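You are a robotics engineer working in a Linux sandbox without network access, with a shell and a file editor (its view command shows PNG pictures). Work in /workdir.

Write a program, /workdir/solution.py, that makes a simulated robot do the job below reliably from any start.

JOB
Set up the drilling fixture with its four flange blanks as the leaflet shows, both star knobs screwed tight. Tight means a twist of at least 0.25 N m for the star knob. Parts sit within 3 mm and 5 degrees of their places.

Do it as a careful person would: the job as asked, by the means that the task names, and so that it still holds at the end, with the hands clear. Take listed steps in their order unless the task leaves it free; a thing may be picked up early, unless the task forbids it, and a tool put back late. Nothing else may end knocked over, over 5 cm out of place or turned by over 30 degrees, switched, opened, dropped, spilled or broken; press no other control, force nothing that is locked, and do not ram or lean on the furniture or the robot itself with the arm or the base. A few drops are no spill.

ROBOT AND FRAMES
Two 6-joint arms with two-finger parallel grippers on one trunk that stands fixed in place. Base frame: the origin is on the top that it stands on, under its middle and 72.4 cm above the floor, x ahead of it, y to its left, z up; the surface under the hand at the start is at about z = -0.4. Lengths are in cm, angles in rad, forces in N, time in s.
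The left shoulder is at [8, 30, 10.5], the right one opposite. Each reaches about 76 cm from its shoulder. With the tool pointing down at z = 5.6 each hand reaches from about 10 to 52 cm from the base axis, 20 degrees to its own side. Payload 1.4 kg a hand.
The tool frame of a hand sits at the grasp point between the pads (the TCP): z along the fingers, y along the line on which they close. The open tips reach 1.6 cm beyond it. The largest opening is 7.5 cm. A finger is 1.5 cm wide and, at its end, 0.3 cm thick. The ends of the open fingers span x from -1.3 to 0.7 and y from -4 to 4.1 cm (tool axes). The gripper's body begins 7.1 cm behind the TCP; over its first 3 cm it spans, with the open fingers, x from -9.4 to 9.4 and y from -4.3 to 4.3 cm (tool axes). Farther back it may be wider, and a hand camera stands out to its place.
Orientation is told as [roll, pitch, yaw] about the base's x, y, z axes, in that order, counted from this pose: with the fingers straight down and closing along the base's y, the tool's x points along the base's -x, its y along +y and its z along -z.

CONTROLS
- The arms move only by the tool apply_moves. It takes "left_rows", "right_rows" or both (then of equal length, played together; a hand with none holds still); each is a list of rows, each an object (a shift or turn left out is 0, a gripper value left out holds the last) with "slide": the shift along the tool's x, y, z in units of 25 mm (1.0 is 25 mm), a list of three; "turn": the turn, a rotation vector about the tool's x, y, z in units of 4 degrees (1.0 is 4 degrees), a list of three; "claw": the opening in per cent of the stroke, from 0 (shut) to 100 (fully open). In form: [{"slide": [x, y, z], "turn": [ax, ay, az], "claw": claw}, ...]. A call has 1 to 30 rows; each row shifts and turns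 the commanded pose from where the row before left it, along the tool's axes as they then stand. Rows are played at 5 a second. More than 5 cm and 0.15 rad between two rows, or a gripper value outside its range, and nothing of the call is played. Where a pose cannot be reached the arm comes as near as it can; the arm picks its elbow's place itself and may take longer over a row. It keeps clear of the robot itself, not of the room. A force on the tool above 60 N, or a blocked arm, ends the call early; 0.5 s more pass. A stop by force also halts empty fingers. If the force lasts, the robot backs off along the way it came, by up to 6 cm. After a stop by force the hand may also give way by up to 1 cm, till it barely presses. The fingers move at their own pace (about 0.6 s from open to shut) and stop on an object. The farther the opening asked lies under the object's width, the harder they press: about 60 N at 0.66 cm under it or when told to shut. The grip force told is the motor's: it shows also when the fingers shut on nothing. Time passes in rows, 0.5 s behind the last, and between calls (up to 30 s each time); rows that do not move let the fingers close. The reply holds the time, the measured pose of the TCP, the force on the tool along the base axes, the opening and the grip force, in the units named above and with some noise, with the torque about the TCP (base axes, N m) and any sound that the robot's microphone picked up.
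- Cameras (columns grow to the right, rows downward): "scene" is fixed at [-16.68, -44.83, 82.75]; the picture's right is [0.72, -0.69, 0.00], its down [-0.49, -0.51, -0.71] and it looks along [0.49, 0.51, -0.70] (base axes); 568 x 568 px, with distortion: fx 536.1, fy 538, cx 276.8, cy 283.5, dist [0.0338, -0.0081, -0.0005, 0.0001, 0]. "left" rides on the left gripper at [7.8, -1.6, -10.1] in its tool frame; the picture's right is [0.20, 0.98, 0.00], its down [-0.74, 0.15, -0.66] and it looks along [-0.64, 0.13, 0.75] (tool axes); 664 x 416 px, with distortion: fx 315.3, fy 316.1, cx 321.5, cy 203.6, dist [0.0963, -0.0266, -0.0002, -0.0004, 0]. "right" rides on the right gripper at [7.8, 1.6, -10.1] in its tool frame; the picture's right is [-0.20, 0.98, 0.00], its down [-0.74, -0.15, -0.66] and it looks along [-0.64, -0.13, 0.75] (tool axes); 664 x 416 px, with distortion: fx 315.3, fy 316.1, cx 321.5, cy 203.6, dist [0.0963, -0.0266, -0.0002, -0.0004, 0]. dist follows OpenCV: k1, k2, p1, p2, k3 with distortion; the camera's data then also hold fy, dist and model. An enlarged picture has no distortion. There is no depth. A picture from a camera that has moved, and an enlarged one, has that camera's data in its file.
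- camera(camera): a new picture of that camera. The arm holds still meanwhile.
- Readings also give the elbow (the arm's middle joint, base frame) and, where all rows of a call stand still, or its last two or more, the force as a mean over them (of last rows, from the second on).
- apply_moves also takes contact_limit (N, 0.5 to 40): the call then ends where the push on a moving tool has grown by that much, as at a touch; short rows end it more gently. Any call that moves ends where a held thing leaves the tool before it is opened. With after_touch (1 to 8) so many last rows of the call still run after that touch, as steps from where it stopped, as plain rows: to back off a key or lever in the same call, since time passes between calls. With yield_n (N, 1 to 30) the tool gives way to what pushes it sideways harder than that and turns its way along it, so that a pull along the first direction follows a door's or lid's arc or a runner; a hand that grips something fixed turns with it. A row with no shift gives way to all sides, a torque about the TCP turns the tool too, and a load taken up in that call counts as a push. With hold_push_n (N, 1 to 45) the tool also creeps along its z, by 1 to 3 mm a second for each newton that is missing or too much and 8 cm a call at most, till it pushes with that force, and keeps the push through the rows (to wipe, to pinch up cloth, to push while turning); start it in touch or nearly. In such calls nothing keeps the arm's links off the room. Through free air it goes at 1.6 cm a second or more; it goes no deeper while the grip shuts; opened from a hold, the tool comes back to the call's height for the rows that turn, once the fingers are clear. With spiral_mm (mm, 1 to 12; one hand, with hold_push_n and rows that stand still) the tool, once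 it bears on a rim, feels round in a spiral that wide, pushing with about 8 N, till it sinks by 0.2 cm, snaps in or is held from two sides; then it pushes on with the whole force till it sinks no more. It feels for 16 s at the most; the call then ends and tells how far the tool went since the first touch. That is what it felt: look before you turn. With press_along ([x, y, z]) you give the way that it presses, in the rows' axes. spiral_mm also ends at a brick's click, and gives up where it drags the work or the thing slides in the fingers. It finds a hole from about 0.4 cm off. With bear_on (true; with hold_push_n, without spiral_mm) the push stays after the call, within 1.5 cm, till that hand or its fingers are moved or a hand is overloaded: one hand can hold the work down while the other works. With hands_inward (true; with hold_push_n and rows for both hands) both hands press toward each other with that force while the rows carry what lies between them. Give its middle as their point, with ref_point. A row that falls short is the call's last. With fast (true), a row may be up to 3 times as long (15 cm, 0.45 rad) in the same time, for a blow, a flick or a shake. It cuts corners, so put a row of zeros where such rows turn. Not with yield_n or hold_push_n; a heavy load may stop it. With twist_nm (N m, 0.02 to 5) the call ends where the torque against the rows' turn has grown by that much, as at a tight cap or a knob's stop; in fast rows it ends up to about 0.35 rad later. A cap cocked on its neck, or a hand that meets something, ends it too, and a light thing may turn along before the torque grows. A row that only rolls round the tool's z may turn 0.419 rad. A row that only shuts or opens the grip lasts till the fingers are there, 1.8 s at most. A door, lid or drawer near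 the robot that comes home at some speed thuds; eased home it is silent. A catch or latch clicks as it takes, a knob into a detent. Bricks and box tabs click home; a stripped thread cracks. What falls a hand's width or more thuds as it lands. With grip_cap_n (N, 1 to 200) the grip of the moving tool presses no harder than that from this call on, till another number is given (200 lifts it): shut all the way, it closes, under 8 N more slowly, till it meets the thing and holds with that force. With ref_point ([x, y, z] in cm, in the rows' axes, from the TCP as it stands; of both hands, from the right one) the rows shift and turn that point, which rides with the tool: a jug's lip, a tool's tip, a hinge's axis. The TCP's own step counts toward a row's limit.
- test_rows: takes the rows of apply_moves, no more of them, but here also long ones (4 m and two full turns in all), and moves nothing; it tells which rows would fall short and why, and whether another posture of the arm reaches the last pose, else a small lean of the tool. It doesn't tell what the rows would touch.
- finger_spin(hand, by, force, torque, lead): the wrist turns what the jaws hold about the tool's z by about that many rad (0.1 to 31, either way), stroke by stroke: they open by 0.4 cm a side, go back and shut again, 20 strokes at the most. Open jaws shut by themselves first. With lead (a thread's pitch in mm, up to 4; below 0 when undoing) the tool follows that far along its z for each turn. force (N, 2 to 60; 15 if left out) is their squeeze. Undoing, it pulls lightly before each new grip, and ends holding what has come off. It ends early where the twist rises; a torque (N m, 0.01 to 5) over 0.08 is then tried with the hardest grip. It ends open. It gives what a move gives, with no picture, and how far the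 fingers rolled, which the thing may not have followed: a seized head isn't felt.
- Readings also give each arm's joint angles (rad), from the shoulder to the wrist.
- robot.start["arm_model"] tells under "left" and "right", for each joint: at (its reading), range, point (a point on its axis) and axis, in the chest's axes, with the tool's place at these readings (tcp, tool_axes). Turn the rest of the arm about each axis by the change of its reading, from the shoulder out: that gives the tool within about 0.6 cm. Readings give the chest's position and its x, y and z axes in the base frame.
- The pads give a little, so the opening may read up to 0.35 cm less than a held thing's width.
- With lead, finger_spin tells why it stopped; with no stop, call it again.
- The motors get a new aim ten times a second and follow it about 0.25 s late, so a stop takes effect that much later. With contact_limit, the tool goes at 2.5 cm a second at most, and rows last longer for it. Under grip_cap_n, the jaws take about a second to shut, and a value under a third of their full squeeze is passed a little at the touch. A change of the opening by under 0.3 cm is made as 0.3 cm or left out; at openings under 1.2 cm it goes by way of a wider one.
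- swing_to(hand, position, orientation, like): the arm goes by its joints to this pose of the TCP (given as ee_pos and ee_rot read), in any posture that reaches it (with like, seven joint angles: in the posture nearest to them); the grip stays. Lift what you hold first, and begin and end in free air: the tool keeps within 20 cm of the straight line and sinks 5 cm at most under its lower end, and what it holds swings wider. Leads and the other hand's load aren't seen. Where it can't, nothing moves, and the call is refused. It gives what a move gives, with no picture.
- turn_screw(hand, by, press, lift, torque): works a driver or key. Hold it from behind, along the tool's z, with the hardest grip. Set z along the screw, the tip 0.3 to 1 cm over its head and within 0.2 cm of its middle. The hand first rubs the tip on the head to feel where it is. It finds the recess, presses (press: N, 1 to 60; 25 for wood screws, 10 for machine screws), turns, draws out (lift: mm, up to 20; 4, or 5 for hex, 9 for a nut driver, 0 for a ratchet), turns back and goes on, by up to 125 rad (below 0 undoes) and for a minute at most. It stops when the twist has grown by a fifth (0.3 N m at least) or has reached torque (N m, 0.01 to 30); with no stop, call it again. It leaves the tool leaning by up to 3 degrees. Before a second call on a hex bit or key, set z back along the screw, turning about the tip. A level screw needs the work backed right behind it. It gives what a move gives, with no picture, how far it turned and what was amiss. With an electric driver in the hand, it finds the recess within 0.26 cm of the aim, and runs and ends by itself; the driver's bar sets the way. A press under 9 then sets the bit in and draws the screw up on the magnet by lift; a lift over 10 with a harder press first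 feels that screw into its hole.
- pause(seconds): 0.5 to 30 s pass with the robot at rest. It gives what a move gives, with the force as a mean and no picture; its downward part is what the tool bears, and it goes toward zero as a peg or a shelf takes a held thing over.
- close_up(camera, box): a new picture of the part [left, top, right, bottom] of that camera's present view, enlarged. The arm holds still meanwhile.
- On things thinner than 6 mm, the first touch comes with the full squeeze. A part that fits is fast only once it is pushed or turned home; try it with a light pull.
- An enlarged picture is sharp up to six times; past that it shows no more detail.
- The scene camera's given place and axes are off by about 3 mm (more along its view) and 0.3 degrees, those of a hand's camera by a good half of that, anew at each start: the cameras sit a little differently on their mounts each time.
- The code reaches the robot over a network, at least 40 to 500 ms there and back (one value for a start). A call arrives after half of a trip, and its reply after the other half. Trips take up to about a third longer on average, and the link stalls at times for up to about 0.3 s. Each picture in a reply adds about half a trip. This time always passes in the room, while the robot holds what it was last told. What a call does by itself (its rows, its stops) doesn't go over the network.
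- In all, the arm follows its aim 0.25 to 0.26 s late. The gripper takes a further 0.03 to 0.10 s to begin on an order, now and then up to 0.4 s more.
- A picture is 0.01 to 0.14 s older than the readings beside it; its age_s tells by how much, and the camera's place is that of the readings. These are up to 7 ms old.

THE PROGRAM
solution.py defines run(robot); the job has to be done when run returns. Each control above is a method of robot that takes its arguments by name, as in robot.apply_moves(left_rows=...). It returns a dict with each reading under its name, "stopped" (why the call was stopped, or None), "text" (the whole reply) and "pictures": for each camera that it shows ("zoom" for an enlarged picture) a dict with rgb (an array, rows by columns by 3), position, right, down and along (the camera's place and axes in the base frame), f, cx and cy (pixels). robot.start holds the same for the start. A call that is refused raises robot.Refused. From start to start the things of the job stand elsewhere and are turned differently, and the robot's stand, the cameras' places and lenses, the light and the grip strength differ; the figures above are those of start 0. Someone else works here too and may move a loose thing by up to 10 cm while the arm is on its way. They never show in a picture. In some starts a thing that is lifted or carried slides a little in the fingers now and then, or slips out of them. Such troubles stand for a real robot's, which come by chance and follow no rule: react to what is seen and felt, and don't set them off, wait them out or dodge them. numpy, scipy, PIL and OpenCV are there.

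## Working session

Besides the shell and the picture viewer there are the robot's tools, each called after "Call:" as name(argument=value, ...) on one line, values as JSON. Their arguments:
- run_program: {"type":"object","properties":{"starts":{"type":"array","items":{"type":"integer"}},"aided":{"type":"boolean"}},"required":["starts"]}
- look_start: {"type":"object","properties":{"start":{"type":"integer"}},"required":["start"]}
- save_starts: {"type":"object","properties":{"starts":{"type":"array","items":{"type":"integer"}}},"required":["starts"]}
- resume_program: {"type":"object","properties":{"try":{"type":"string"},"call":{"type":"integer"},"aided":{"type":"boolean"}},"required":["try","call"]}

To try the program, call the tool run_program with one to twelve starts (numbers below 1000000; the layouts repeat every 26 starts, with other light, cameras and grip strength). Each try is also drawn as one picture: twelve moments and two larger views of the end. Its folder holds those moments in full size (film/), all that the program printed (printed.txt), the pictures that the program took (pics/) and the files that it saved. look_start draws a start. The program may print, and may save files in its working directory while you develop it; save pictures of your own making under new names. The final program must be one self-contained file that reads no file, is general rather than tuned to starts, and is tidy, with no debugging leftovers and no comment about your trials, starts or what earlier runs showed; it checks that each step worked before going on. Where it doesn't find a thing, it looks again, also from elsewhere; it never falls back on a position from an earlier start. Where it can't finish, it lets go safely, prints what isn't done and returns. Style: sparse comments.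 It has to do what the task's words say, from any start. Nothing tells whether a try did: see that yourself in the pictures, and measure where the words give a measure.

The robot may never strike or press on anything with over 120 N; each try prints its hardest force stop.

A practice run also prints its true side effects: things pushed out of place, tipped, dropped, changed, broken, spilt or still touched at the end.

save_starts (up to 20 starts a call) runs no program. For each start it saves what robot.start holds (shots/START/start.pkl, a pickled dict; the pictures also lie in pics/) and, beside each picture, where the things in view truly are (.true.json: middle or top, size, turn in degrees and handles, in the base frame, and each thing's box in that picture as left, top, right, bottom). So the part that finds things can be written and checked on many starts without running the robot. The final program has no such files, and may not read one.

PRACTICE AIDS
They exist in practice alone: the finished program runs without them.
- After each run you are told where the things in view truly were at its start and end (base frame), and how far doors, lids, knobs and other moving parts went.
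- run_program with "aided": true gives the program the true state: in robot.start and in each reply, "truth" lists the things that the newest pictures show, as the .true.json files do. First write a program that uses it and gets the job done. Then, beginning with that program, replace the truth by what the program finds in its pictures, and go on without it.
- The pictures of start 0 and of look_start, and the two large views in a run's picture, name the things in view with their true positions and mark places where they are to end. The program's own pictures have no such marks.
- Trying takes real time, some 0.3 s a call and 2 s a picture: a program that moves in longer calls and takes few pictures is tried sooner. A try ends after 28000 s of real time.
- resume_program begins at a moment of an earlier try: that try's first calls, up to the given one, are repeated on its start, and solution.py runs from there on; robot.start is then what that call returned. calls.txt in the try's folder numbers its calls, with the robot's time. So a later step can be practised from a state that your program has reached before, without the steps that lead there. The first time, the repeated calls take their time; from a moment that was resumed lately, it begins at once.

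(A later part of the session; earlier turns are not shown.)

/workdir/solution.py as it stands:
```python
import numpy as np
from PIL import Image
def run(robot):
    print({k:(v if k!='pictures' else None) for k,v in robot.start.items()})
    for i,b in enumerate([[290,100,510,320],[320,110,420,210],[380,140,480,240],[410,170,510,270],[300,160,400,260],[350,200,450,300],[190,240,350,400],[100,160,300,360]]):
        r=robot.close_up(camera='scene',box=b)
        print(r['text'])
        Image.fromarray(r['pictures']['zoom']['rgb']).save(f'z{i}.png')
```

View /tmp/a.png

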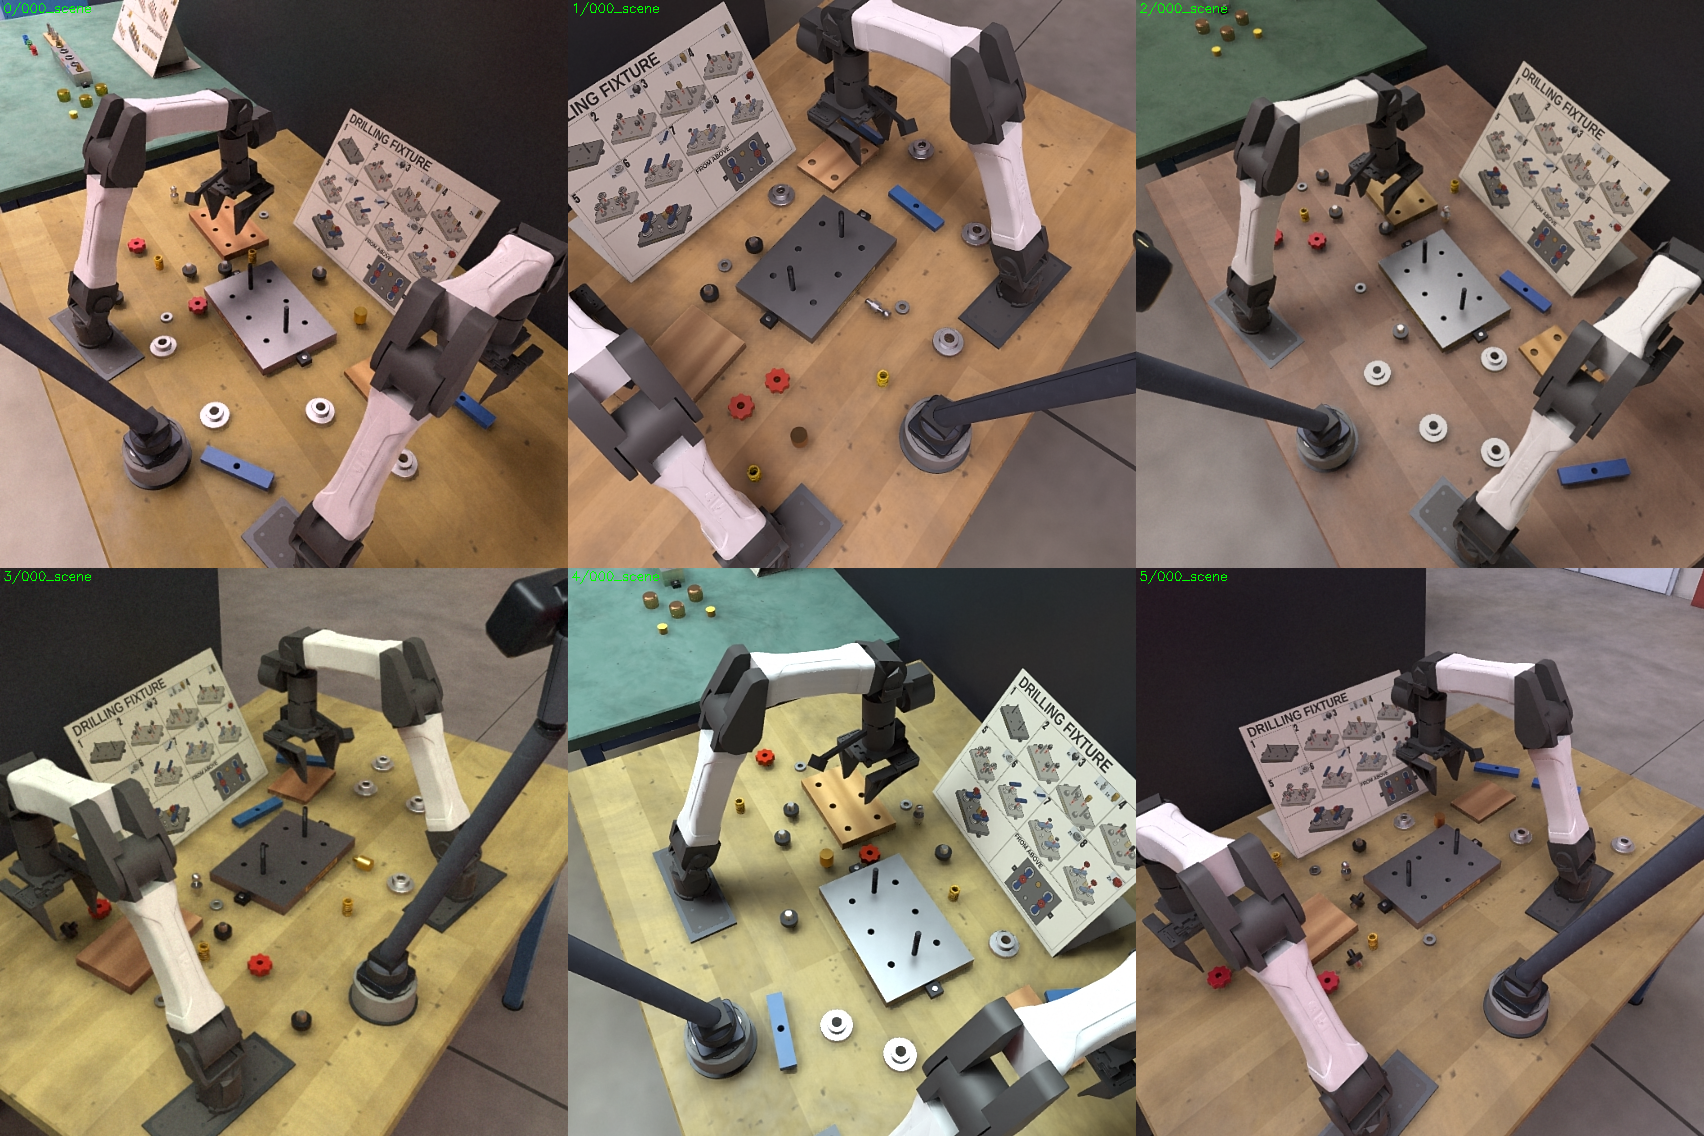

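View /tmp/b.png

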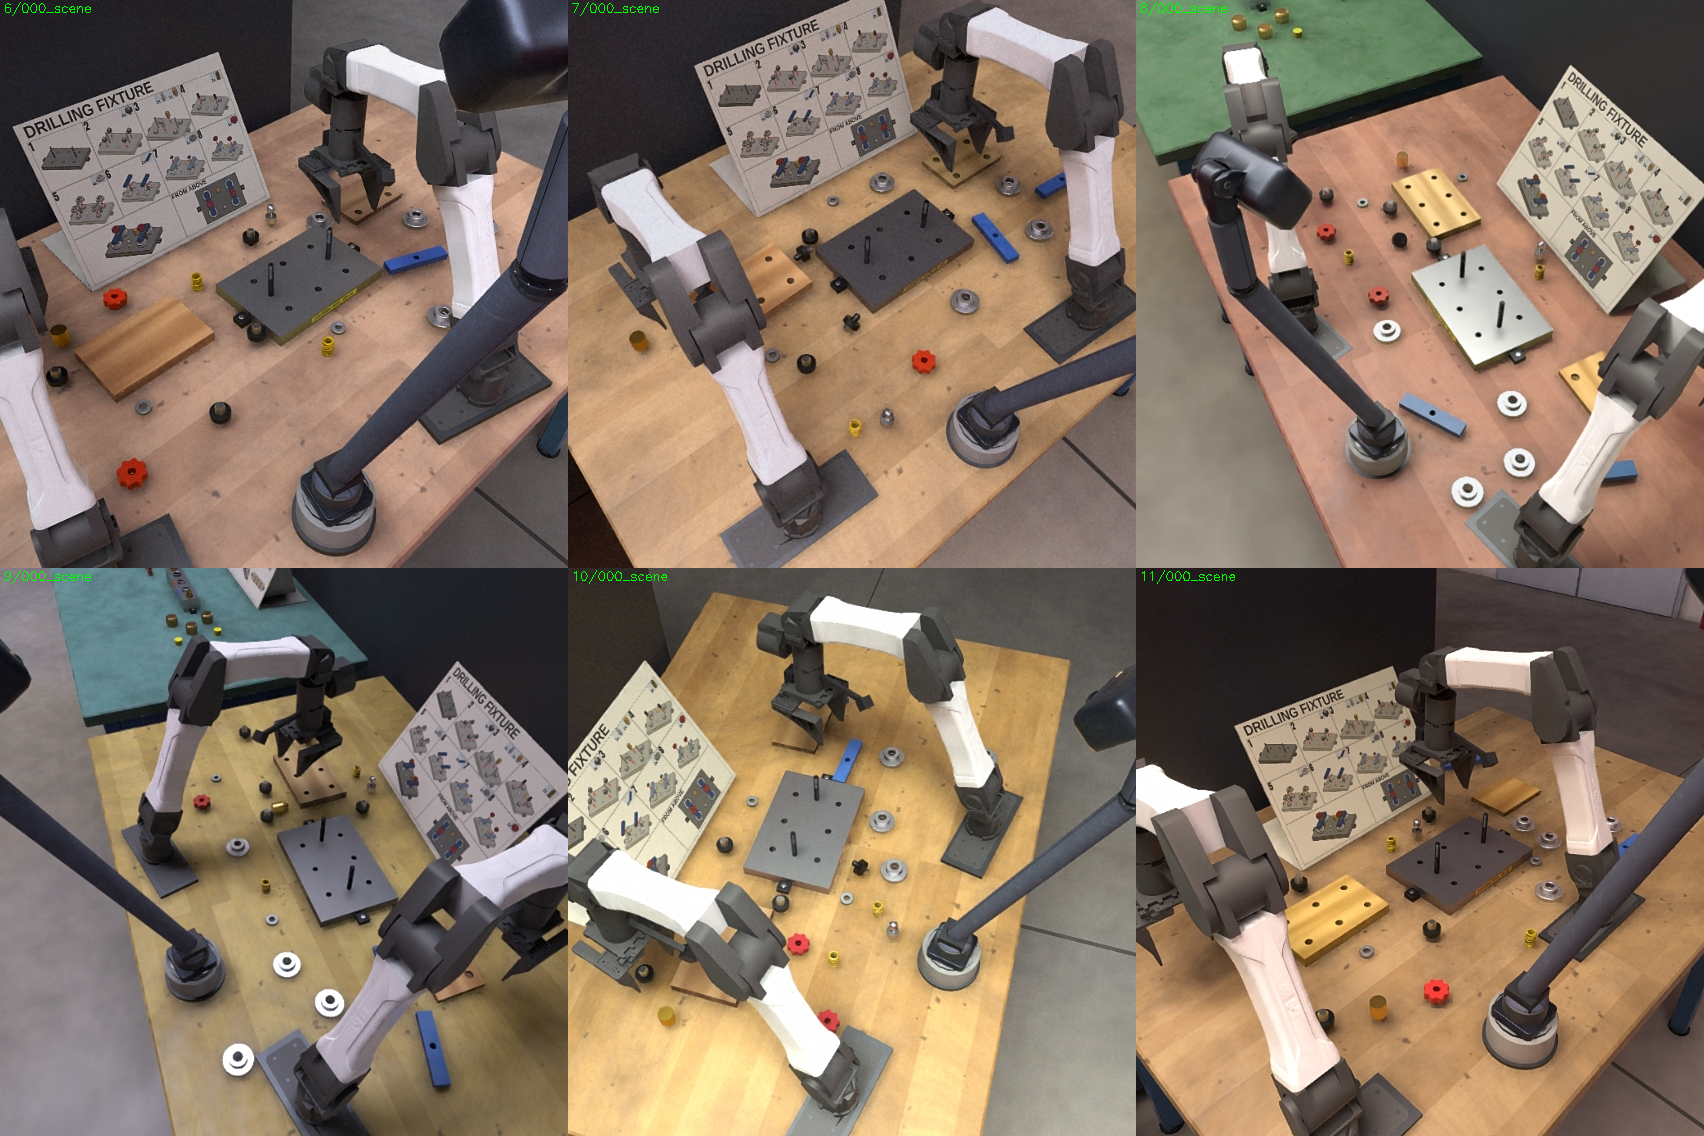

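```bash
cd /workdir; python - <<'EOF'
import json,pickle
for s in range(12):
    T={}
    for c in ('scene','left','right'):
        for t in json.load(open(f'shots/{s}/pics/000_{c}.true.json'))['things']:
            T[(t['name'],tuple(t.get('centre',[0])))]=t
    print(s,len(T),' | '.join(f"{t['name'].split()[-1][:5]} {t['centre'][0]:.0f},{t['centre'][1]:.0f}"+(f" T{t['tilt']} z{t['centre'][2]}" if t['tilt']>2 else '') for k,t in sorted(T.items())), 'z0',min(t['foot_top_z'][0] for t in T.values() if t['tilt']==0))
    print('   ',{t['name']:t['size'] for t in T.values()} if s<3 else '')
EOF
```

```text
0 16 puck 47,-4 | clamp 8,-11 | clamp 45,-29 | blank 12,-1 | blank 14,18 | blank 26,-13 | blank 28,-28 | sprin 27,38 | sprin 44,25 | pin 14,35 | pin 30,31 | pin 36,26 | pin 50,10 | washe 19,24 | washe 57,36 | ball 44,56 z0 -0.4
    {'locating pin': [3.1, 3.1, 3.7], 'flange blank': [5.2, 5.2, 2.2], 'tooling ball': [2.2, 2.2, 5.2], 'brass setting puck': [2.6, 2.6, 3.9], 'lift spring': [1.9, 1.9, 3.2], 'bridge clamp': [12.0, 2.6, 1.9], 'thick washer': [2.5, 2.5, 0.8]}
1 16 puck 15,15 | clamp 30,-31 | clamp 52,-40 T37 z0.7 | blank 8,-14 | blank 18,-35 | blank 39,-44 | blank 51,-16 | sprin 12,-1 | sprin 16,23 | pin 44,8 | pin 46,-4 | pin 51,28 | knob 24,11 | washe 18,-14 | washe 47,2 | ball 21,-10 T96 z0.7 z0 -0.4
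    {'locating pin': [3.1, 3.1, 3.7], 'flange blank': [5.2, 5.2, 2.2], 'tooling ball': [2.2, 2.2, 5.2], 'brass setting puck': [2.6, 2.6, 3.9], 'lift spring': [1.9, 1.9, 3.2], 'bridge clamp': [12.0, 2.6, 1.9], 'thick washer': [2.5, 2.5, 0.8], 'star knob': [4.1, 4.1, 2.4]}
2 16 clamp 29,-37 | clamp 50,-6 | blank 15,-12 | blank 15,3 | blank 19,-23 | blank 33,-11 | sprin 31,44 | sprin 62,25 | pin 24,6 | pin 36,39 | pin 41,27 | pin 42,50 | knob 28,36 | washe 26,20 | washe 37,52 | ball 53,20 z0 -0.2
    {'locating pin': [3.1, 3.1, 3.7], 'flange blank': [5.2, 5.2, 2.2], 'tooling ball': [2.2, 2.2, 5.2], 'lift spring': [1.9, 1.9, 3.2], 'bridge clamp': [12.0, 2.6, 1.9], 'thick washer': [2.5, 2.5, 0.8], 'star knob': [4.1, 4.1, 2.4]}
3 16 puck 23,-24 T90 z1.0 | clamp 49,-22 | clamp 56,-43 | blank 14,-24 | blank 27,-47 | blank 39,-45 | blank 42,-55 | sprin 17,-12 | sprin 27,14 | pin 5,14 | pin 28,8 | pin 48,26 T128 z1.3 | knob 48,19 | washe 25,25 | washe 35,4 | ball 40,4 z0 -0.3
    
4 16 puck 30,23 | clamp 9,-3 | clamp 55,-21 | blank 17,-6 | blank 24,-15 | blank 50,-7 | sprin 21,43 | sprin 47,6 | pin 18,14 | pin 25,32 | pin 30,37 | pin 51,14 | knob 31,54 | washe 37,49 | washe 52,29 | ball 51,24 z0 -0.6
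    
5 16 puck 40,-28 | clamp 26,-59 | clamp 42,-55 | blank 4,-50 | blank 23,-37 | blank 47,-23 | sprin 27,7 | sprin 59,6 | pin 27,12 T128 z1.1 | pin 37,2 T128 z1.1 | pin 48,-9 | knob 27,19 | knob 42,31 | washe 20,-1 | washe 51,2 | ball 44,-2 z0 -0.4
    
6 16 puck 46,23 | clamp 34,-40 | clamp 70,-45 | blank 21,-35 | blank 36,-58 | blank 44,-48 | blank 53,-30 | sprin 24,-14 | sprin 48,-2 | pin 20,7 | pin 32,-5 | pin 39,26 | pin 54,-16 | washe 27,-18 | washe 28,16 | ball 57,-22 z0 -1.0
    
7 16 puck 45,37 | clamp 28,-28 | clamp 31,-50 | blank 20,-14 | blank 24,-37 | blank 37,-40 | blank 52,-20 | sprin 12,16 | pin 25,16 | pin 28,5 T128 z1.3 | pin 45,4 T90 z1.4 | pin 48,1 | knob 14,0 | washe 30,20 | washe 54,-9 | ball 10,11 z0 -0.2
    
8 16 puck 51,51 | clamp 11,-2 | clamp 23,-28 | blank 5,-16 | blank 15,-18 | blank 17,17 | blank 23,-10 | sprin 23,36 | sprin 49,7 | pin 31,54 | pin 34,33 T128 z1.5 | pin 38,27 | pin 39,41 | washe 36,48 | washe 59,39 | ball 53,10 z0 -0.1
    
9 16 puck 36,28 T90 z0.4 | clamp 27,-34 | clamp 30,-20 | blank -1,-18 | blank 15,-8 | blank 17,-18 | blank 22,22 | sprin 21,9 | sprin 58,27 | pin 32,26 | pin 36,34 | pin 43,56 | pin 52,17 | washe 18,2 | washe 28,45 | ball 58,21 z0 -0.9
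    
10 16 puck 37,32 | clamp 37,-32 | clamp 52,-49 | blank 13,-47 | blank 17,-12 | blank 24,-22 | blank 30,-38 | sprin 16,-3 | sprin 18,10 | pin 23,-10 T128 z0.8 | pin 32,5 | pin 45,28 | pin 48,-2 | washe 22,-3 | washe 50,-14 | ball 11,0 z0 -0.8
    
11 16 puck 17,12 | clamp 12,-51 | clamp 59,-56 | blank 15,-30 | blank 19,-57 | blank 25,-43 | blank 32,-44 | sprin 10,-16 | sprin 46,-18 | pin 22,19 | pin 23,-6 | pin 48,-31 | pin 49,3 | washe 23,-36 | washe 28,5 | ball 45,-24 z0 -0.6
    
```

Call:
save_starts(starts=[26,27,28,29,30,31,32,33,34,35,36,37,53,55,57,59])

```text
shots/26: start.pkl, pics/000_scene.true.json, pics/000_right.true.json, pics/000_left.true.json
shots/27: start.pkl, pics/000_scene.true.json, pics/000_right.true.json, pics/000_left.true.json
shots/28: start.pkl, pics/000_scene.true.json, pics/000_right.true.json, pics/000_left.true.json
shots/29: start.pkl, pics/000_scene.true.json, pics/000_right.true.json, pics/000_left.true.json
shots/30: start.pkl, pics/000_scene.true.json, pics/000_right.true.json, pics/000_left.true.json
shots/31: start.pkl, pics/000_scene.true.json, pics/000_right.true.json, pics/000_left.true.json
shots/32: start.pkl, pics/000_scene.true.json, pics/000_right.true.json, pics/000_left.true.json
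shots/33: start.pkl, pics/000_scene.true.json, pics/000_right.true.json, pics/000_left.true.json
shots/34: start.pkl, pics/000_scene.true.json, pics/000_right.true.json, pics/000_left.true.json
shots/35: start.pkl, pics/000_scene.true.json, pics/000_right.true.json, pics/000_left.true.json
shots/36: start.pkl, pics/000_scene.true.json, pics/000_right.true.json, pics/000_left.true.json
shots/37: start.pkl, pics/000_scene.true.json, pics/000_right.true.json, pics/000_left.true.json
shots/53: start.pkl, pics/000_scene.true.json, pics/000_right.true.json, pics/000_left.true.json
shots/55: start.pkl, pics/000_scene.true.json, pics/000_right.true.json, pics/000_left.true.json
shots/57: start.pkl, pics/000_scene.true.json, pics/000_right.true.json, pics/000_left.true.json
shots/59: start.pkl, pics/000_scene.true.json, pics/000_right.true.json, pics/000_left.true.json
```

```bash
cd /workdir; cat > tab.py <<'EOF'
import json,pickle,sys
for s in sys.argv[1:]:
    T={}
    for c in ('scene','left','right'):
        for t in json.load(open(f'shots/{s}/pics/000_{c}.true.json'))['things']:
            T[(t['name'],tuple(t.get('centre',[0])))]=t
    print(s,int(s)%26,' | '.join(f"{t['name'].split()[-1][:5]} {t['centre'][0]:.0f},{t['centre'][1]:.0f}"+(f" T{t['tilt']} z{t['centre'][2]}" if t['tilt']>2 else '') for k,t in sorted(T.items()) if t['tilt']>2 or 'puck' in t['name'] or 'clamp' in t['name']), 'z0',min(t['foot_top_z'][0] for t in T.values() if t['tilt']==0))
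EOF
python tab.py 26 27 53 28 29 55 30 31 57 32 33 59 34 35 36 37
```

```text
26 0 puck 47,-4 | clamp 8,-11 | clamp 45,-29 z0 -0.4
27 1 puck 15,15 | clamp 30,-31 | clamp 52,-40 T37 z0.7 | ball 21,-10 T96 z0.7 z0 -0.4
53 1 puck 15,15 | clamp 30,-31 | clamp 52,-40 T37 z0.7 | ball 22,-10 T96 z0.7 z0 -0.4
28 2 puck 60,47 | clamp 29,-37 | clamp 50,-6 z0 -0.2
29 3 puck 24,-23 T90 z1.0 | clamp 49,-22 | clamp 56,-43 | pin 46,28 T128 z1.3 z0 -0.3
55 3 puck 23,-24 T90 z1.0 | clamp 49,-22 | clamp 56,-43 | pin 46,28 T128 z1.3 z0 -0.3
30 4 puck 30,23 | clamp 9,-3 | clamp 55,-21 z0 -0.6
31 5 puck 40,-28 | clamp 26,-59 | clamp 42,-55 | pin 28,12 T51 z1.1 | pin 36,2 T51 z1.1 z0 -0.4
57 5 puck 40,-28 | clamp 26,-59 | clamp 42,-55 | pin 27,12 T128 z1.1 | pin 38,3 T128 z1.2 z0 -0.4
32 6 puck 46,23 | clamp 34,-40 | clamp 70,-45 z0 -1.0
33 7 puck 45,37 | clamp 28,-28 | clamp 31,-50 | pin 27,6 T128 z1.3 | pin 47,5 T51 z1.3 z0 -0.2
59 7 puck 45,37 | clamp 28,-28 | clamp 31,-50 | pin 28,5 T128 z1.3 | pin 47,4 T90 z1.3 | pin 49,-3 T128 z1.3 z0 -0.2
34 8 puck 51,51 | clamp 11,-2 | clamp 23,-28 | pin 36,34 T128 z1.5 z0 -0.1
35 9 puck 36,27 T90 z0.4 | clamp 27,-34 | clamp 30,-20 z0 -0.9
36 10 puck 37,32 | clamp 37,-32 | clamp 52,-49 | pin 22,-10 T128 z0.8 z0 -0.8
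37 11 puck 17,12 | clamp 12,-51 | clamp 59,-56 z0 -0.6
```

Call:
save_starts(starts=[12,13,14,15,16,17,18,19,20,21,22,23,24,25])

```text
shots/12: start.pkl, pics/000_scene.true.json, pics/000_right.true.json, pics/000_left.true.json
shots/13: start.pkl, pics/000_scene.true.json, pics/000_right.true.json, pics/000_left.true.json
shots/14: start.pkl, pics/000_scene.true.json, pics/000_right.true.json, pics/000_left.true.json
shots/15: start.pkl, pics/000_scene.true.json, pics/000_right.true.json, pics/000_left.true.json
shots/16: start.pkl, pics/000_scene.true.json, pics/000_right.true.json, pics/000_left.true.json
shots/17: start.pkl, pics/000_scene.true.json, pics/000_right.true.json, pics/000_left.true.json
shots/18: start.pkl, pics/000_scene.true.json, pics/000_right.true.json, pics/000_left.true.json
shots/19: start.pkl, pics/000_scene.true.json, pics/000_right.true.json, pics/000_left.true.json
shots/20: start.pkl, pics/000_scene.true.json, pics/000_right.true.json, pics/000_left.true.json
shots/21: start.pkl, pics/000_scene.true.json, pics/000_right.true.json, pics/000_left.true.json
shots/22: start.pkl, pics/000_scene.true.json, pics/000_right.true.json, pics/000_left.true.json
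shots/23: start.pkl, pics/000_scene.true.json, pics/000_right.true.json, pics/000_left.true.json
shots/24: start.pkl, pics/000_scene.true.json, pics/000_right.true.json, pics/000_left.true.json
shots/25: start.pkl, pics/000_scene.true.json, pics/000_right.true.json, pics/000_left.true.json
```

```bash
cd /workdir; python tab.py 12 13 14 15 16 17 18 19 20 21 22 23 24 25; python mont.py /tmp/a.png 4 0.85 shots/{12,13,14,15,16,17,18,19}/pics/000_scene.png; python mont.py /tmp/b.png 3 0.85 shots/{20,21,22,23,24,25}/pics/000_scene.png
python - <<'EOF'
import json,cv2,numpy as np
M=np.full((900,1400,3),255,np.uint8)
col={'pin':(0,0,0),'blank':(150,150,150),'ball':(255,0,255),'puck':(0,140,200),'spring':(0,220,220),'clamp':(255,0,0),'washer':(0,180,0),'knob':(0,0,255)}
P=lambda x,y:(int(700-y*10),int(800-x*10))
for g in range(-70,80,10):
    cv2.line(M,P(-10,g),P(80,g),(220,220,220));cv2.line(M,P(g,-70),P(g,70),(220,220,220))
    cv2.putText(M,str(g),P(-8,g),0,.4,(0,0,0));cv2.putText(M,str(g),P(g,69),0,.4,(0,0,0))
for sy in (30,-30):
    for r in (5,15,50,60): cv2.circle(M,P(6,sy),r*10,(200,200,100),1)
for s in range(26):
    T={}
    for c in ('scene','left','right'):
        for t in json.load(open(f'shots/{s}/pics/000_{c}.true.json'))['things']:
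            T[(t['name'],tuple(t.get('centre',[0])))]=t
    for t in T.values():
        n=t['name'].split()[-1]
        cv2.circle(M,P(*t['centre'][:2]),5,col[n],-1)
        if t['tilt']>2: cv2.circle(M,P(*t['centre'][:2]),10,col[n],2)
        d=min(np.hypot(t['centre'][0]-6,abs(t['centre'][1])-30),99)
        if d<16 or d>52: cv2.putText(M,str(s),P(*t['centre'][:2]),0,.5,(0,0,0))
cv2.imwrite('/tmp/c.png',M)
EOF
```

```text
12 12 puck 29,7 | clamp 17,-46 | clamp 49,-31 T40 z0.6 | pin 48,-4 T128 z1.0 z0 -0.5
13 13 puck 61,35 | clamp 16,-19 T41 z0.8 | clamp 24,-8 T37 z0.7 | ball 72,21 T96 z0.8 z0 -0.3
14 14 puck 23,1 | clamp 44,-52 | clamp 57,-58 z0 -0.5
15 15 puck 24,15 | clamp 46,-38 T4 z1.0 | clamp 60,-50 | pin 55,18 T51 z1.3 z0 -0.2
16 16 puck 24,29 | clamp 10,10 | clamp 16,22 | pin 32,39 T128 z1.3 z0 -0.3
17 17 puck 53,-7 | clamp 53,-26 | clamp 57,-52 | pin 25,2 T25 z0.9 | pin 42,3 T90 z0.6 | pin 43,23 T51 z0.5 z0 -1.0
18 18 puck 28,-0 | clamp 51,-51 | clamp 65,-43 z0 -0.2
19 19 puck 61,19 | clamp 23,-19 | clamp 29,-22 z0 0.0
20 20 puck 34,26 | clamp 14,-49 | clamp 35,-51 | ball 52,7 T90 z0.9 z0 -0.1
21 21 puck 28,12 | clamp 30,-26 | clamp 54,-30 z0 -0.1
22 22 puck 25,6 | clamp 50,-63 | clamp 51,-36 z0 -0.4
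23 23 puck 50,21 | clamp 42,-60 | clamp 51,-31 | pin 28,-5 T128 z0.6 z0 -1.0
24 24 puck 35,26 | clamp -9,18 | clamp 31,-9 z0 -0.8
25 25 puck 26,-2 | clamp 38,-47 | clamp 50,-48 z0 -1.0
```

View /tmp/a.png

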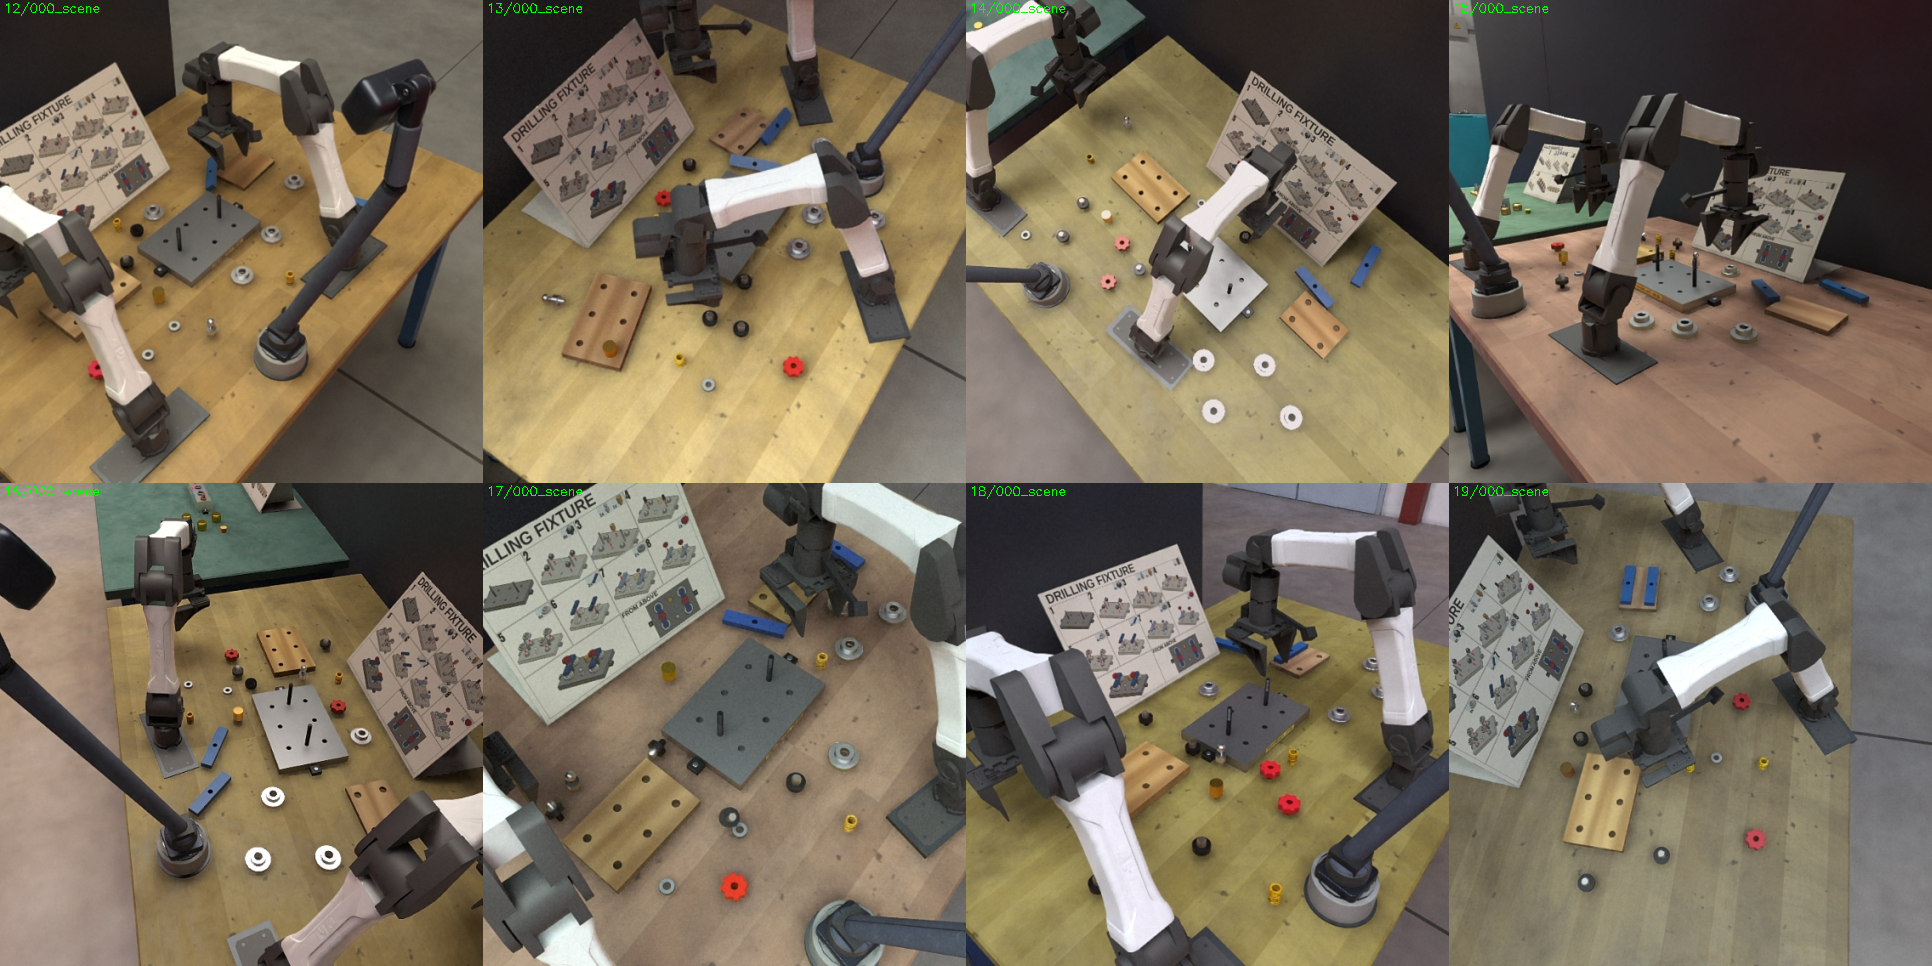

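View /tmp/b.png

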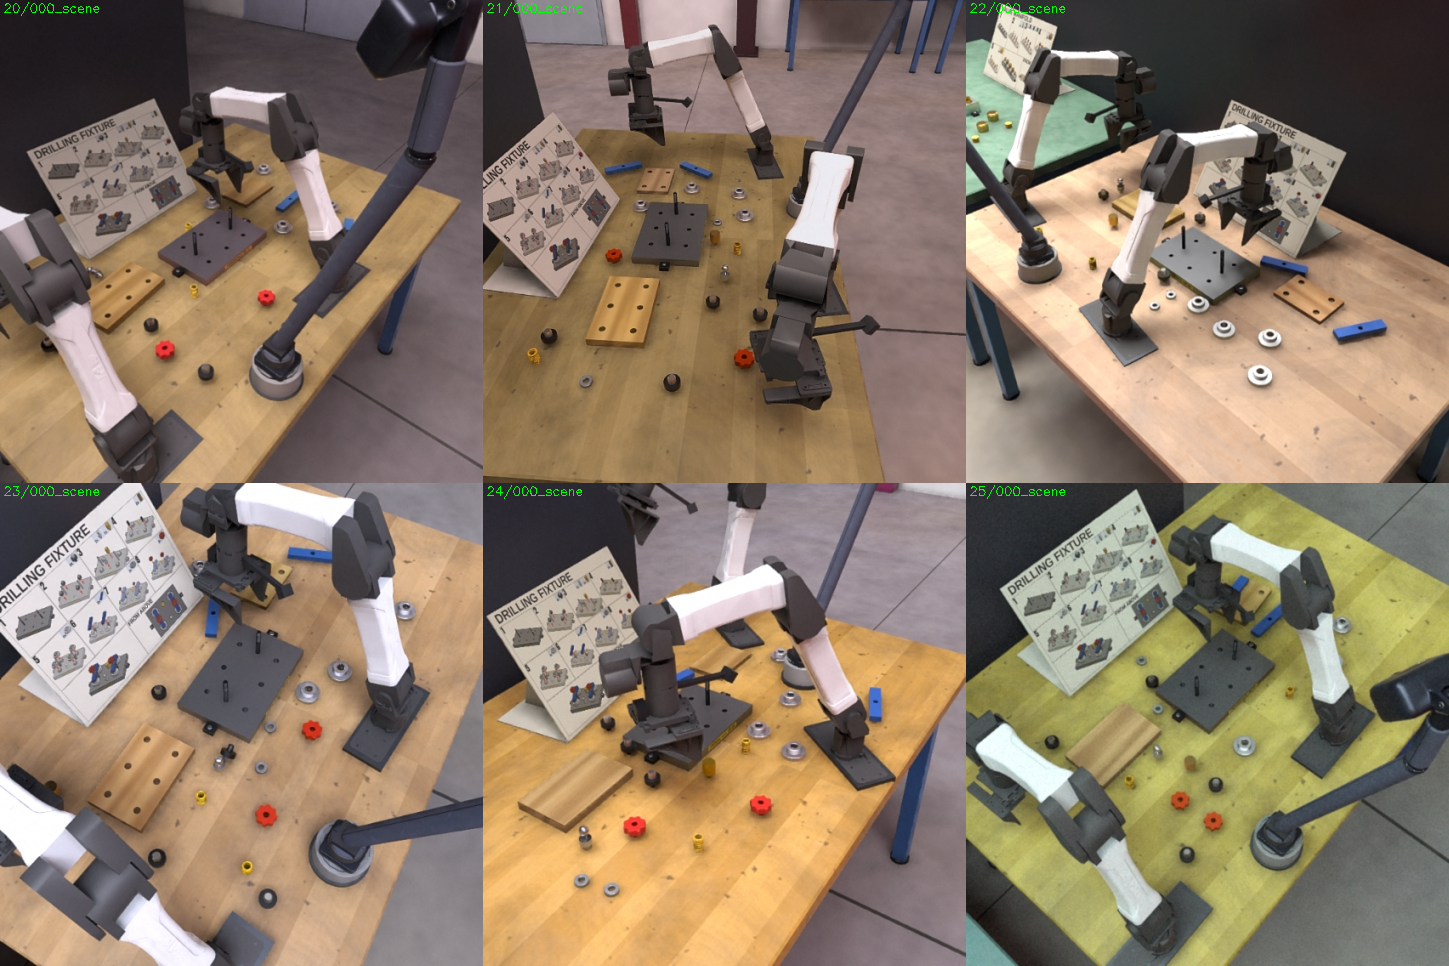

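View /tmp/c.png

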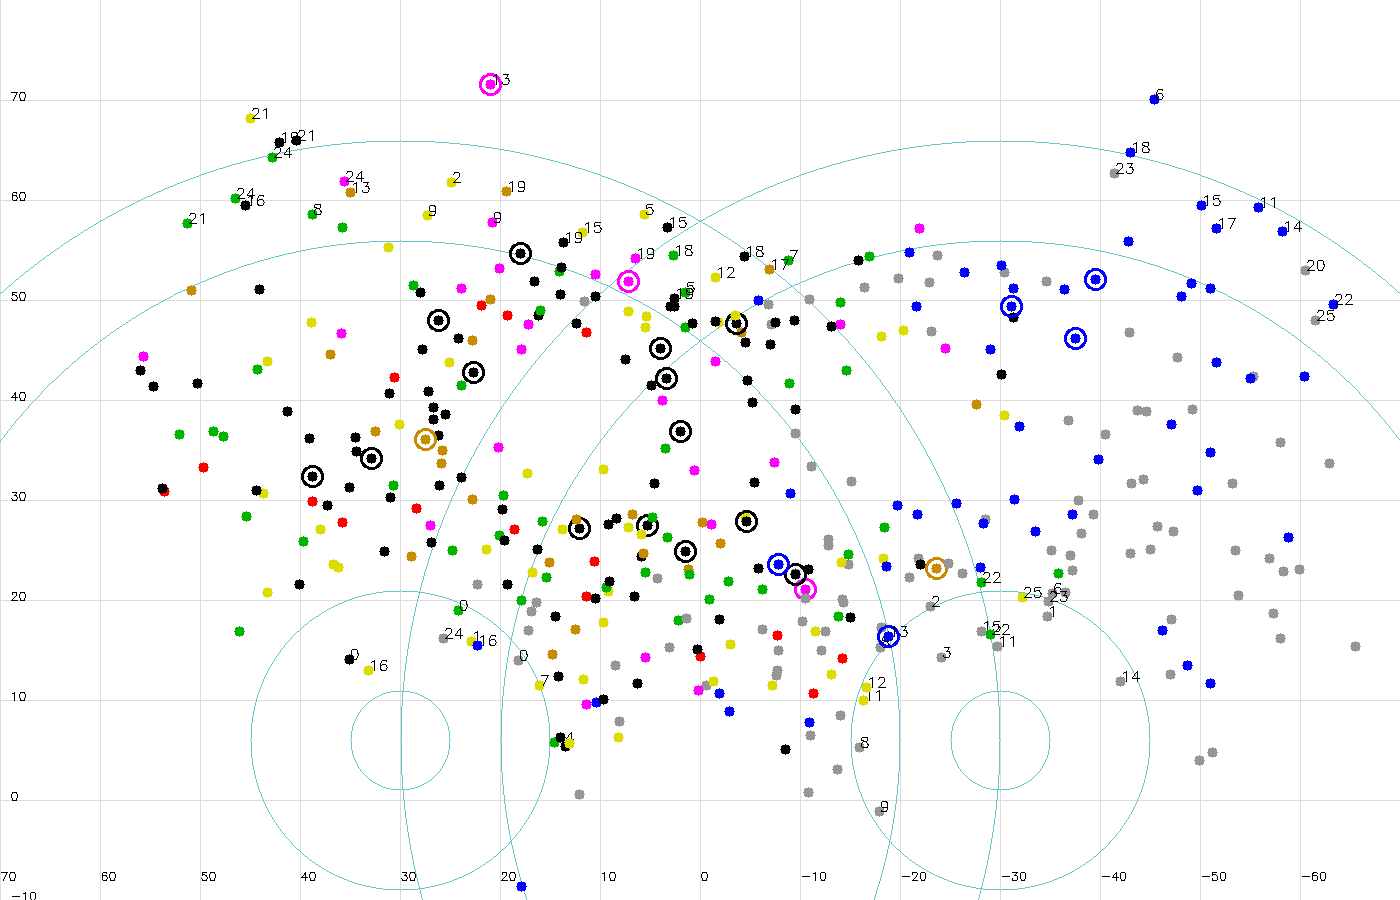

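```bash
cd /workdir; mkdir -p src exp
cat > exp/e1.py <<'EOF'
import numpy as np, pickle, time, os
from scipy.spatial.transform import Rotation as Ro
def proj(p,X):
    d=np.array(X)-p['position']; z=d@p['along']
    return p['cx']+p['f']*(d@p['right'])/z, p['cy']+p['f']*(d@p['down'])/z, z
def run(robot):
    print(os.getcwd(), os.cpu_count())
    S=robot.start['pictures']['scene']
    seen=set()
    for t in robot.start['truth']+[{'name':'knob','centre':[26,21,1],'size':[4,4,3]}]:
        if t['name'] in seen: continue
        seen.add(t['name'])
        u,v,z=proj(S,t['centre'])
        t0=time.time()
        try:
            r=robot.close_up(camera='scene',box=[u-24,v-24,u+24,v+24])
            print(t['name'],time.time()-t0,r['text'],{k:v for k,v in r['pictures']['zoom'].items() if k!='rgb'},list(r))
        except robot.Refused as e: print('ref',e)
    def mv(rows,**k):
        t0=time.time()
        r=robot.apply_moves(left_rows=rows,**k)
        print(f'{time.time()-t0:.2f}s',r['time'],rows[0],len(rows),r['left_ee_pos'],r['left_ee_rot'],r['left_contact_force'],r['left_joint angles'],r['stopped'],list(r['pictures']))
        return r
    r=mv([{}]);print(r['text']); print(list(r))
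    for i in range(3): mv([{}])
    for i in range(8): mv([{'slide':[0.04,0,0]}])
    for i in range(8): mv([{'slide':[-0.04,0,0]}])
    for i in range(8): mv([{'slide':[0,0.04,0]}])
    for i in range(8): mv([{'slide':[0,-0.04,0]}])
    for i in range(8): mv([{'slide':[0,0,-0.04]}])
    for i in range(8): mv([{'slide':[0,0,0.04]}])
    mv([{'slide':[0,0.4,0]}]*10)
    mv([{'slide':[0,-0.4,0]}]*10)
    t0=time.time()
    r=robot.swing_to(hand='left',position=[32,15,14],orientation=[0,0,0]);print(time.time()-t0,r['text'])
    mv([{}])
    r=robot.test_rows(left_rows=[{'slide':[0,0,-2]}]*4);print(r)
    t0=time.time()
    r=robot.camera(camera='left');print(time.time()-t0,r['text'],list(r))
    t0=time.time()
    r=robot.pause(seconds=5);print(time.time()-t0,r['text'],list(r))
EOF
cp exp/e1.py solution.py
```

```text
(no output)
```

Call:
run_program(starts=[0], aided=true)

```text
start 0: the program ran to its end; ended at 59 s after 67 calls; force stops 0; side effects: none; picture: runs/005_start0/film.png
truly, at the start (base frame, cm): locating pin middle [50.4, 10.5, 1.4], turned 160.0 degrees; flange blank middle [11.5, -0.6, 0.7], turned 161.0 degrees; locating pin middle [30.3, 31.0, 1.4], turned -128.0 degrees; flange blank middle [28.1, -28.5, 0.7], turned 54.0 degrees; locating pin middle [36.5, 26.2, 1.4], turned -31.0 degrees; flange blank middle [14.0, 18.2, 0.7], turned 75.0 degrees; locating pin middle [14.1, 35.1, 1.4], turned 143.0 degrees; flange blank middle [25.5, -12.8, 0.7], turned -48.0 degrees; tooling ball middle [44.4, 55.7, 2.2], turned 151.0 degrees; brass setting puck middle [46.8, -4.1, 1.5], turned -139.0 degrees; lift spring middle [43.8, 25.1, 1.1], turned -43.0 degrees; bridge clamp middle [45.1, -29.0, 0.5], turned 86.0 degrees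; thick washer middle [57.3, 35.8, 0.0], turned -159.0 degrees; lift spring middle [27.1, 38.0, 1.1], turned 179.0 degrees; bridge clamp middle [7.8, -10.9, 0.5], turned 112.0 degrees; thick washer middle [19.0, 24.2, 0.0], turned 125.0 degrees
truly, at the end (base frame, cm): locating pin middle [50.4, 10.5, 1.4], turned 160.0 degrees; flange blank middle [11.5, -0.6, 0.7], turned 161.0 degrees; locating pin middle [30.3, 31.0, 1.4], turned -128.0 degrees; flange blank middle [28.1, -28.5, 0.7], turned 54.0 degrees; locating pin middle [36.5, 26.2, 1.4], turned -31.0 degrees; flange blank middle [14.0, 18.2, 0.7], turned 75.0 degrees; locating pin middle [14.1, 35.1, 1.4], turned 143.0 degrees; flange blank middle [25.5, -12.8, 0.7], turned -48.0 degrees; tooling ball middle [44.4, 55.7, 2.2], turned 151.0 degrees; brass setting puck middle [46.8, -4.1, 1.5], turned -139.0 degrees; lift spring middle [43.8, 25.1, 1.1], turned -43.0 degrees; bridge clamp middle [45.1, -29.0, 0.5], turned 86.0 degrees; lift spring middle [27.1, 38.0, 1.1], turned 179.0 degrees; bridge clamp middle [7.8, -10.9, 0.5], turned 112.0 degrees; thick washer middle [19.0, 24.2, 0.0], turned 125.0 degrees; star knob middle [25.2, 21.5, 0.8], turned 25.0 degrees
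t_top_z': [-0.4, 3.3]}, {'name': 'flange blank', 'centre': [25.5, -12.8, 0.7], 'size': [5.2, 5.2, 2.2], 'yaw': -48.0, 'tilt': 0, 'foot_top_z': [-0.4, 1.8]}, {'name': 'tooling ball', 'centre': [44.4, 55.7, 2.2], 'size': [2.2, 2.2, 5.2], 'yaw': 151.0, 'tilt': 0, 'foot_top_z': [-0.4, 4.8]}, {'name': 'brass setting puck', 'centre': [46.8, -4.1, 1.5], 'size': [2.6, 2.6, 3.9], 'yaw': -139.0, 'tilt': 0, 'foot_top_z': [-0.4, 3.5]}, {'name': 'lift spring', 'centre': [43.8, 25.1, 1.1], 'size': [1.9, 1.9, 3.2], 'yaw': -43.0, 'tilt': 0, 'foot_top_z': [-0.4, 2.7]}, {'name': 'bridge clamp', 'centre': [45.1, -29.0, 0.5], 'size': [12.0, 2.6, 1.9], 'yaw': 86.0, 'tilt': 0, 'foot_top_z': [-0.4, 1.5]}, {'name': 'thick washer', 'centre': [57.3, 35.8, 0.0], 'size': [2.5, 2.5, 0.8], 'yaw': -159.0, 'tilt': 0, 'foot_top_z': [-0.4, 0.4]}, {'name': 'lift spring', 'centre': [27.1, 38.0, 1.1], 'size': [1.9, 1.9, 3.2], 'yaw': 179.0, 'tilt': 0, 'foot_top_z': [-0.4, 2.7]}, {'name': 'bridge clamp', 'centre': [7.8, -10.9, 0.5], 'size': [12.0, 2.6, 1.9], 'yaw': 112.0, 'tilt': 0, 'foot_top_z': [-0.4, 1.5]}, {'name': 'thick washer', 'centre': [19.0, 24.2, 0.0], 'size': [2.5, 2.5, 0.8], 'yaw': 125.0, 'tilt': 0, 'foot_top_z': [-0.4, 0.4]}], 'pictures': {}}
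0.7797930240631104 taken ['stopped', 'text', 'taken', 'truth', 'pictures']
3.1793553829193115 time: 58.9
left_ee_pos: [32.42, 14.49, 13.92]
left_ee_rot: [-0.017, -0.009, -0.014]
left_contact_force: [2.9, -0.5, 1.4]
left_mean force: [2.64, -1.38, 1.23]
left_torque: [-0.1, 0.01, -0.05]
left_opening: 7.49
left_grasp_force: 0.0
left_joint angles: [0.463, 0.269, 0.0, 1.463, 1.396, 1.559, 0.449]
left_elbow: [14.11, 25.99, 36.0]
right_ee_pos: [39.84, -29.28, 12.1]
right_ee_rot: [0.014, 0.019, 0.005]
right_contact_force: [-0.7, 0.2, 0.6]
right_mean force: [0.02, 0.03, -0.11]
right_torque: [0.02, -0.02, -0.03]
right_opening: 7.49
right_grasp_force: 0.1
right_joint angles: [0.014, 0.452, 0.0, 1.288, 1.421, 1.557, 0.007]
right_elbow: [19.47, -29.78, 34.29]
chest position: [-0.02, -0.01, 10.52]
chest axes: [[1.0, 0.0, 0.0], [0.0, 1.0, 0.0], [0.0, 0.0, 1.0]] ['stopped', 'text', 'time', 'left_ee_pos', 'left_ee_rot', 'left_contact_force', 'left_mean force', 'left_torque', 'left_opening', 'left_grasp_force', 'left_joint angles', 'left_elbow', 'right_ee_pos', 'right_ee_rot', 'right_contact_force', 'right_mean force', 'right_torque', 'right_opening', 'right_grasp_force', 'right_joint angles', 'right_elbow', 'chest position', 'chest axes', 'truth', 'pictures']
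```

```bash
cd /workdir; cut -c1-330 runs/002_start0/printed.txt | head -130
```

```text
cut: runs/002_start0/printed.txt: No such file or directory
```

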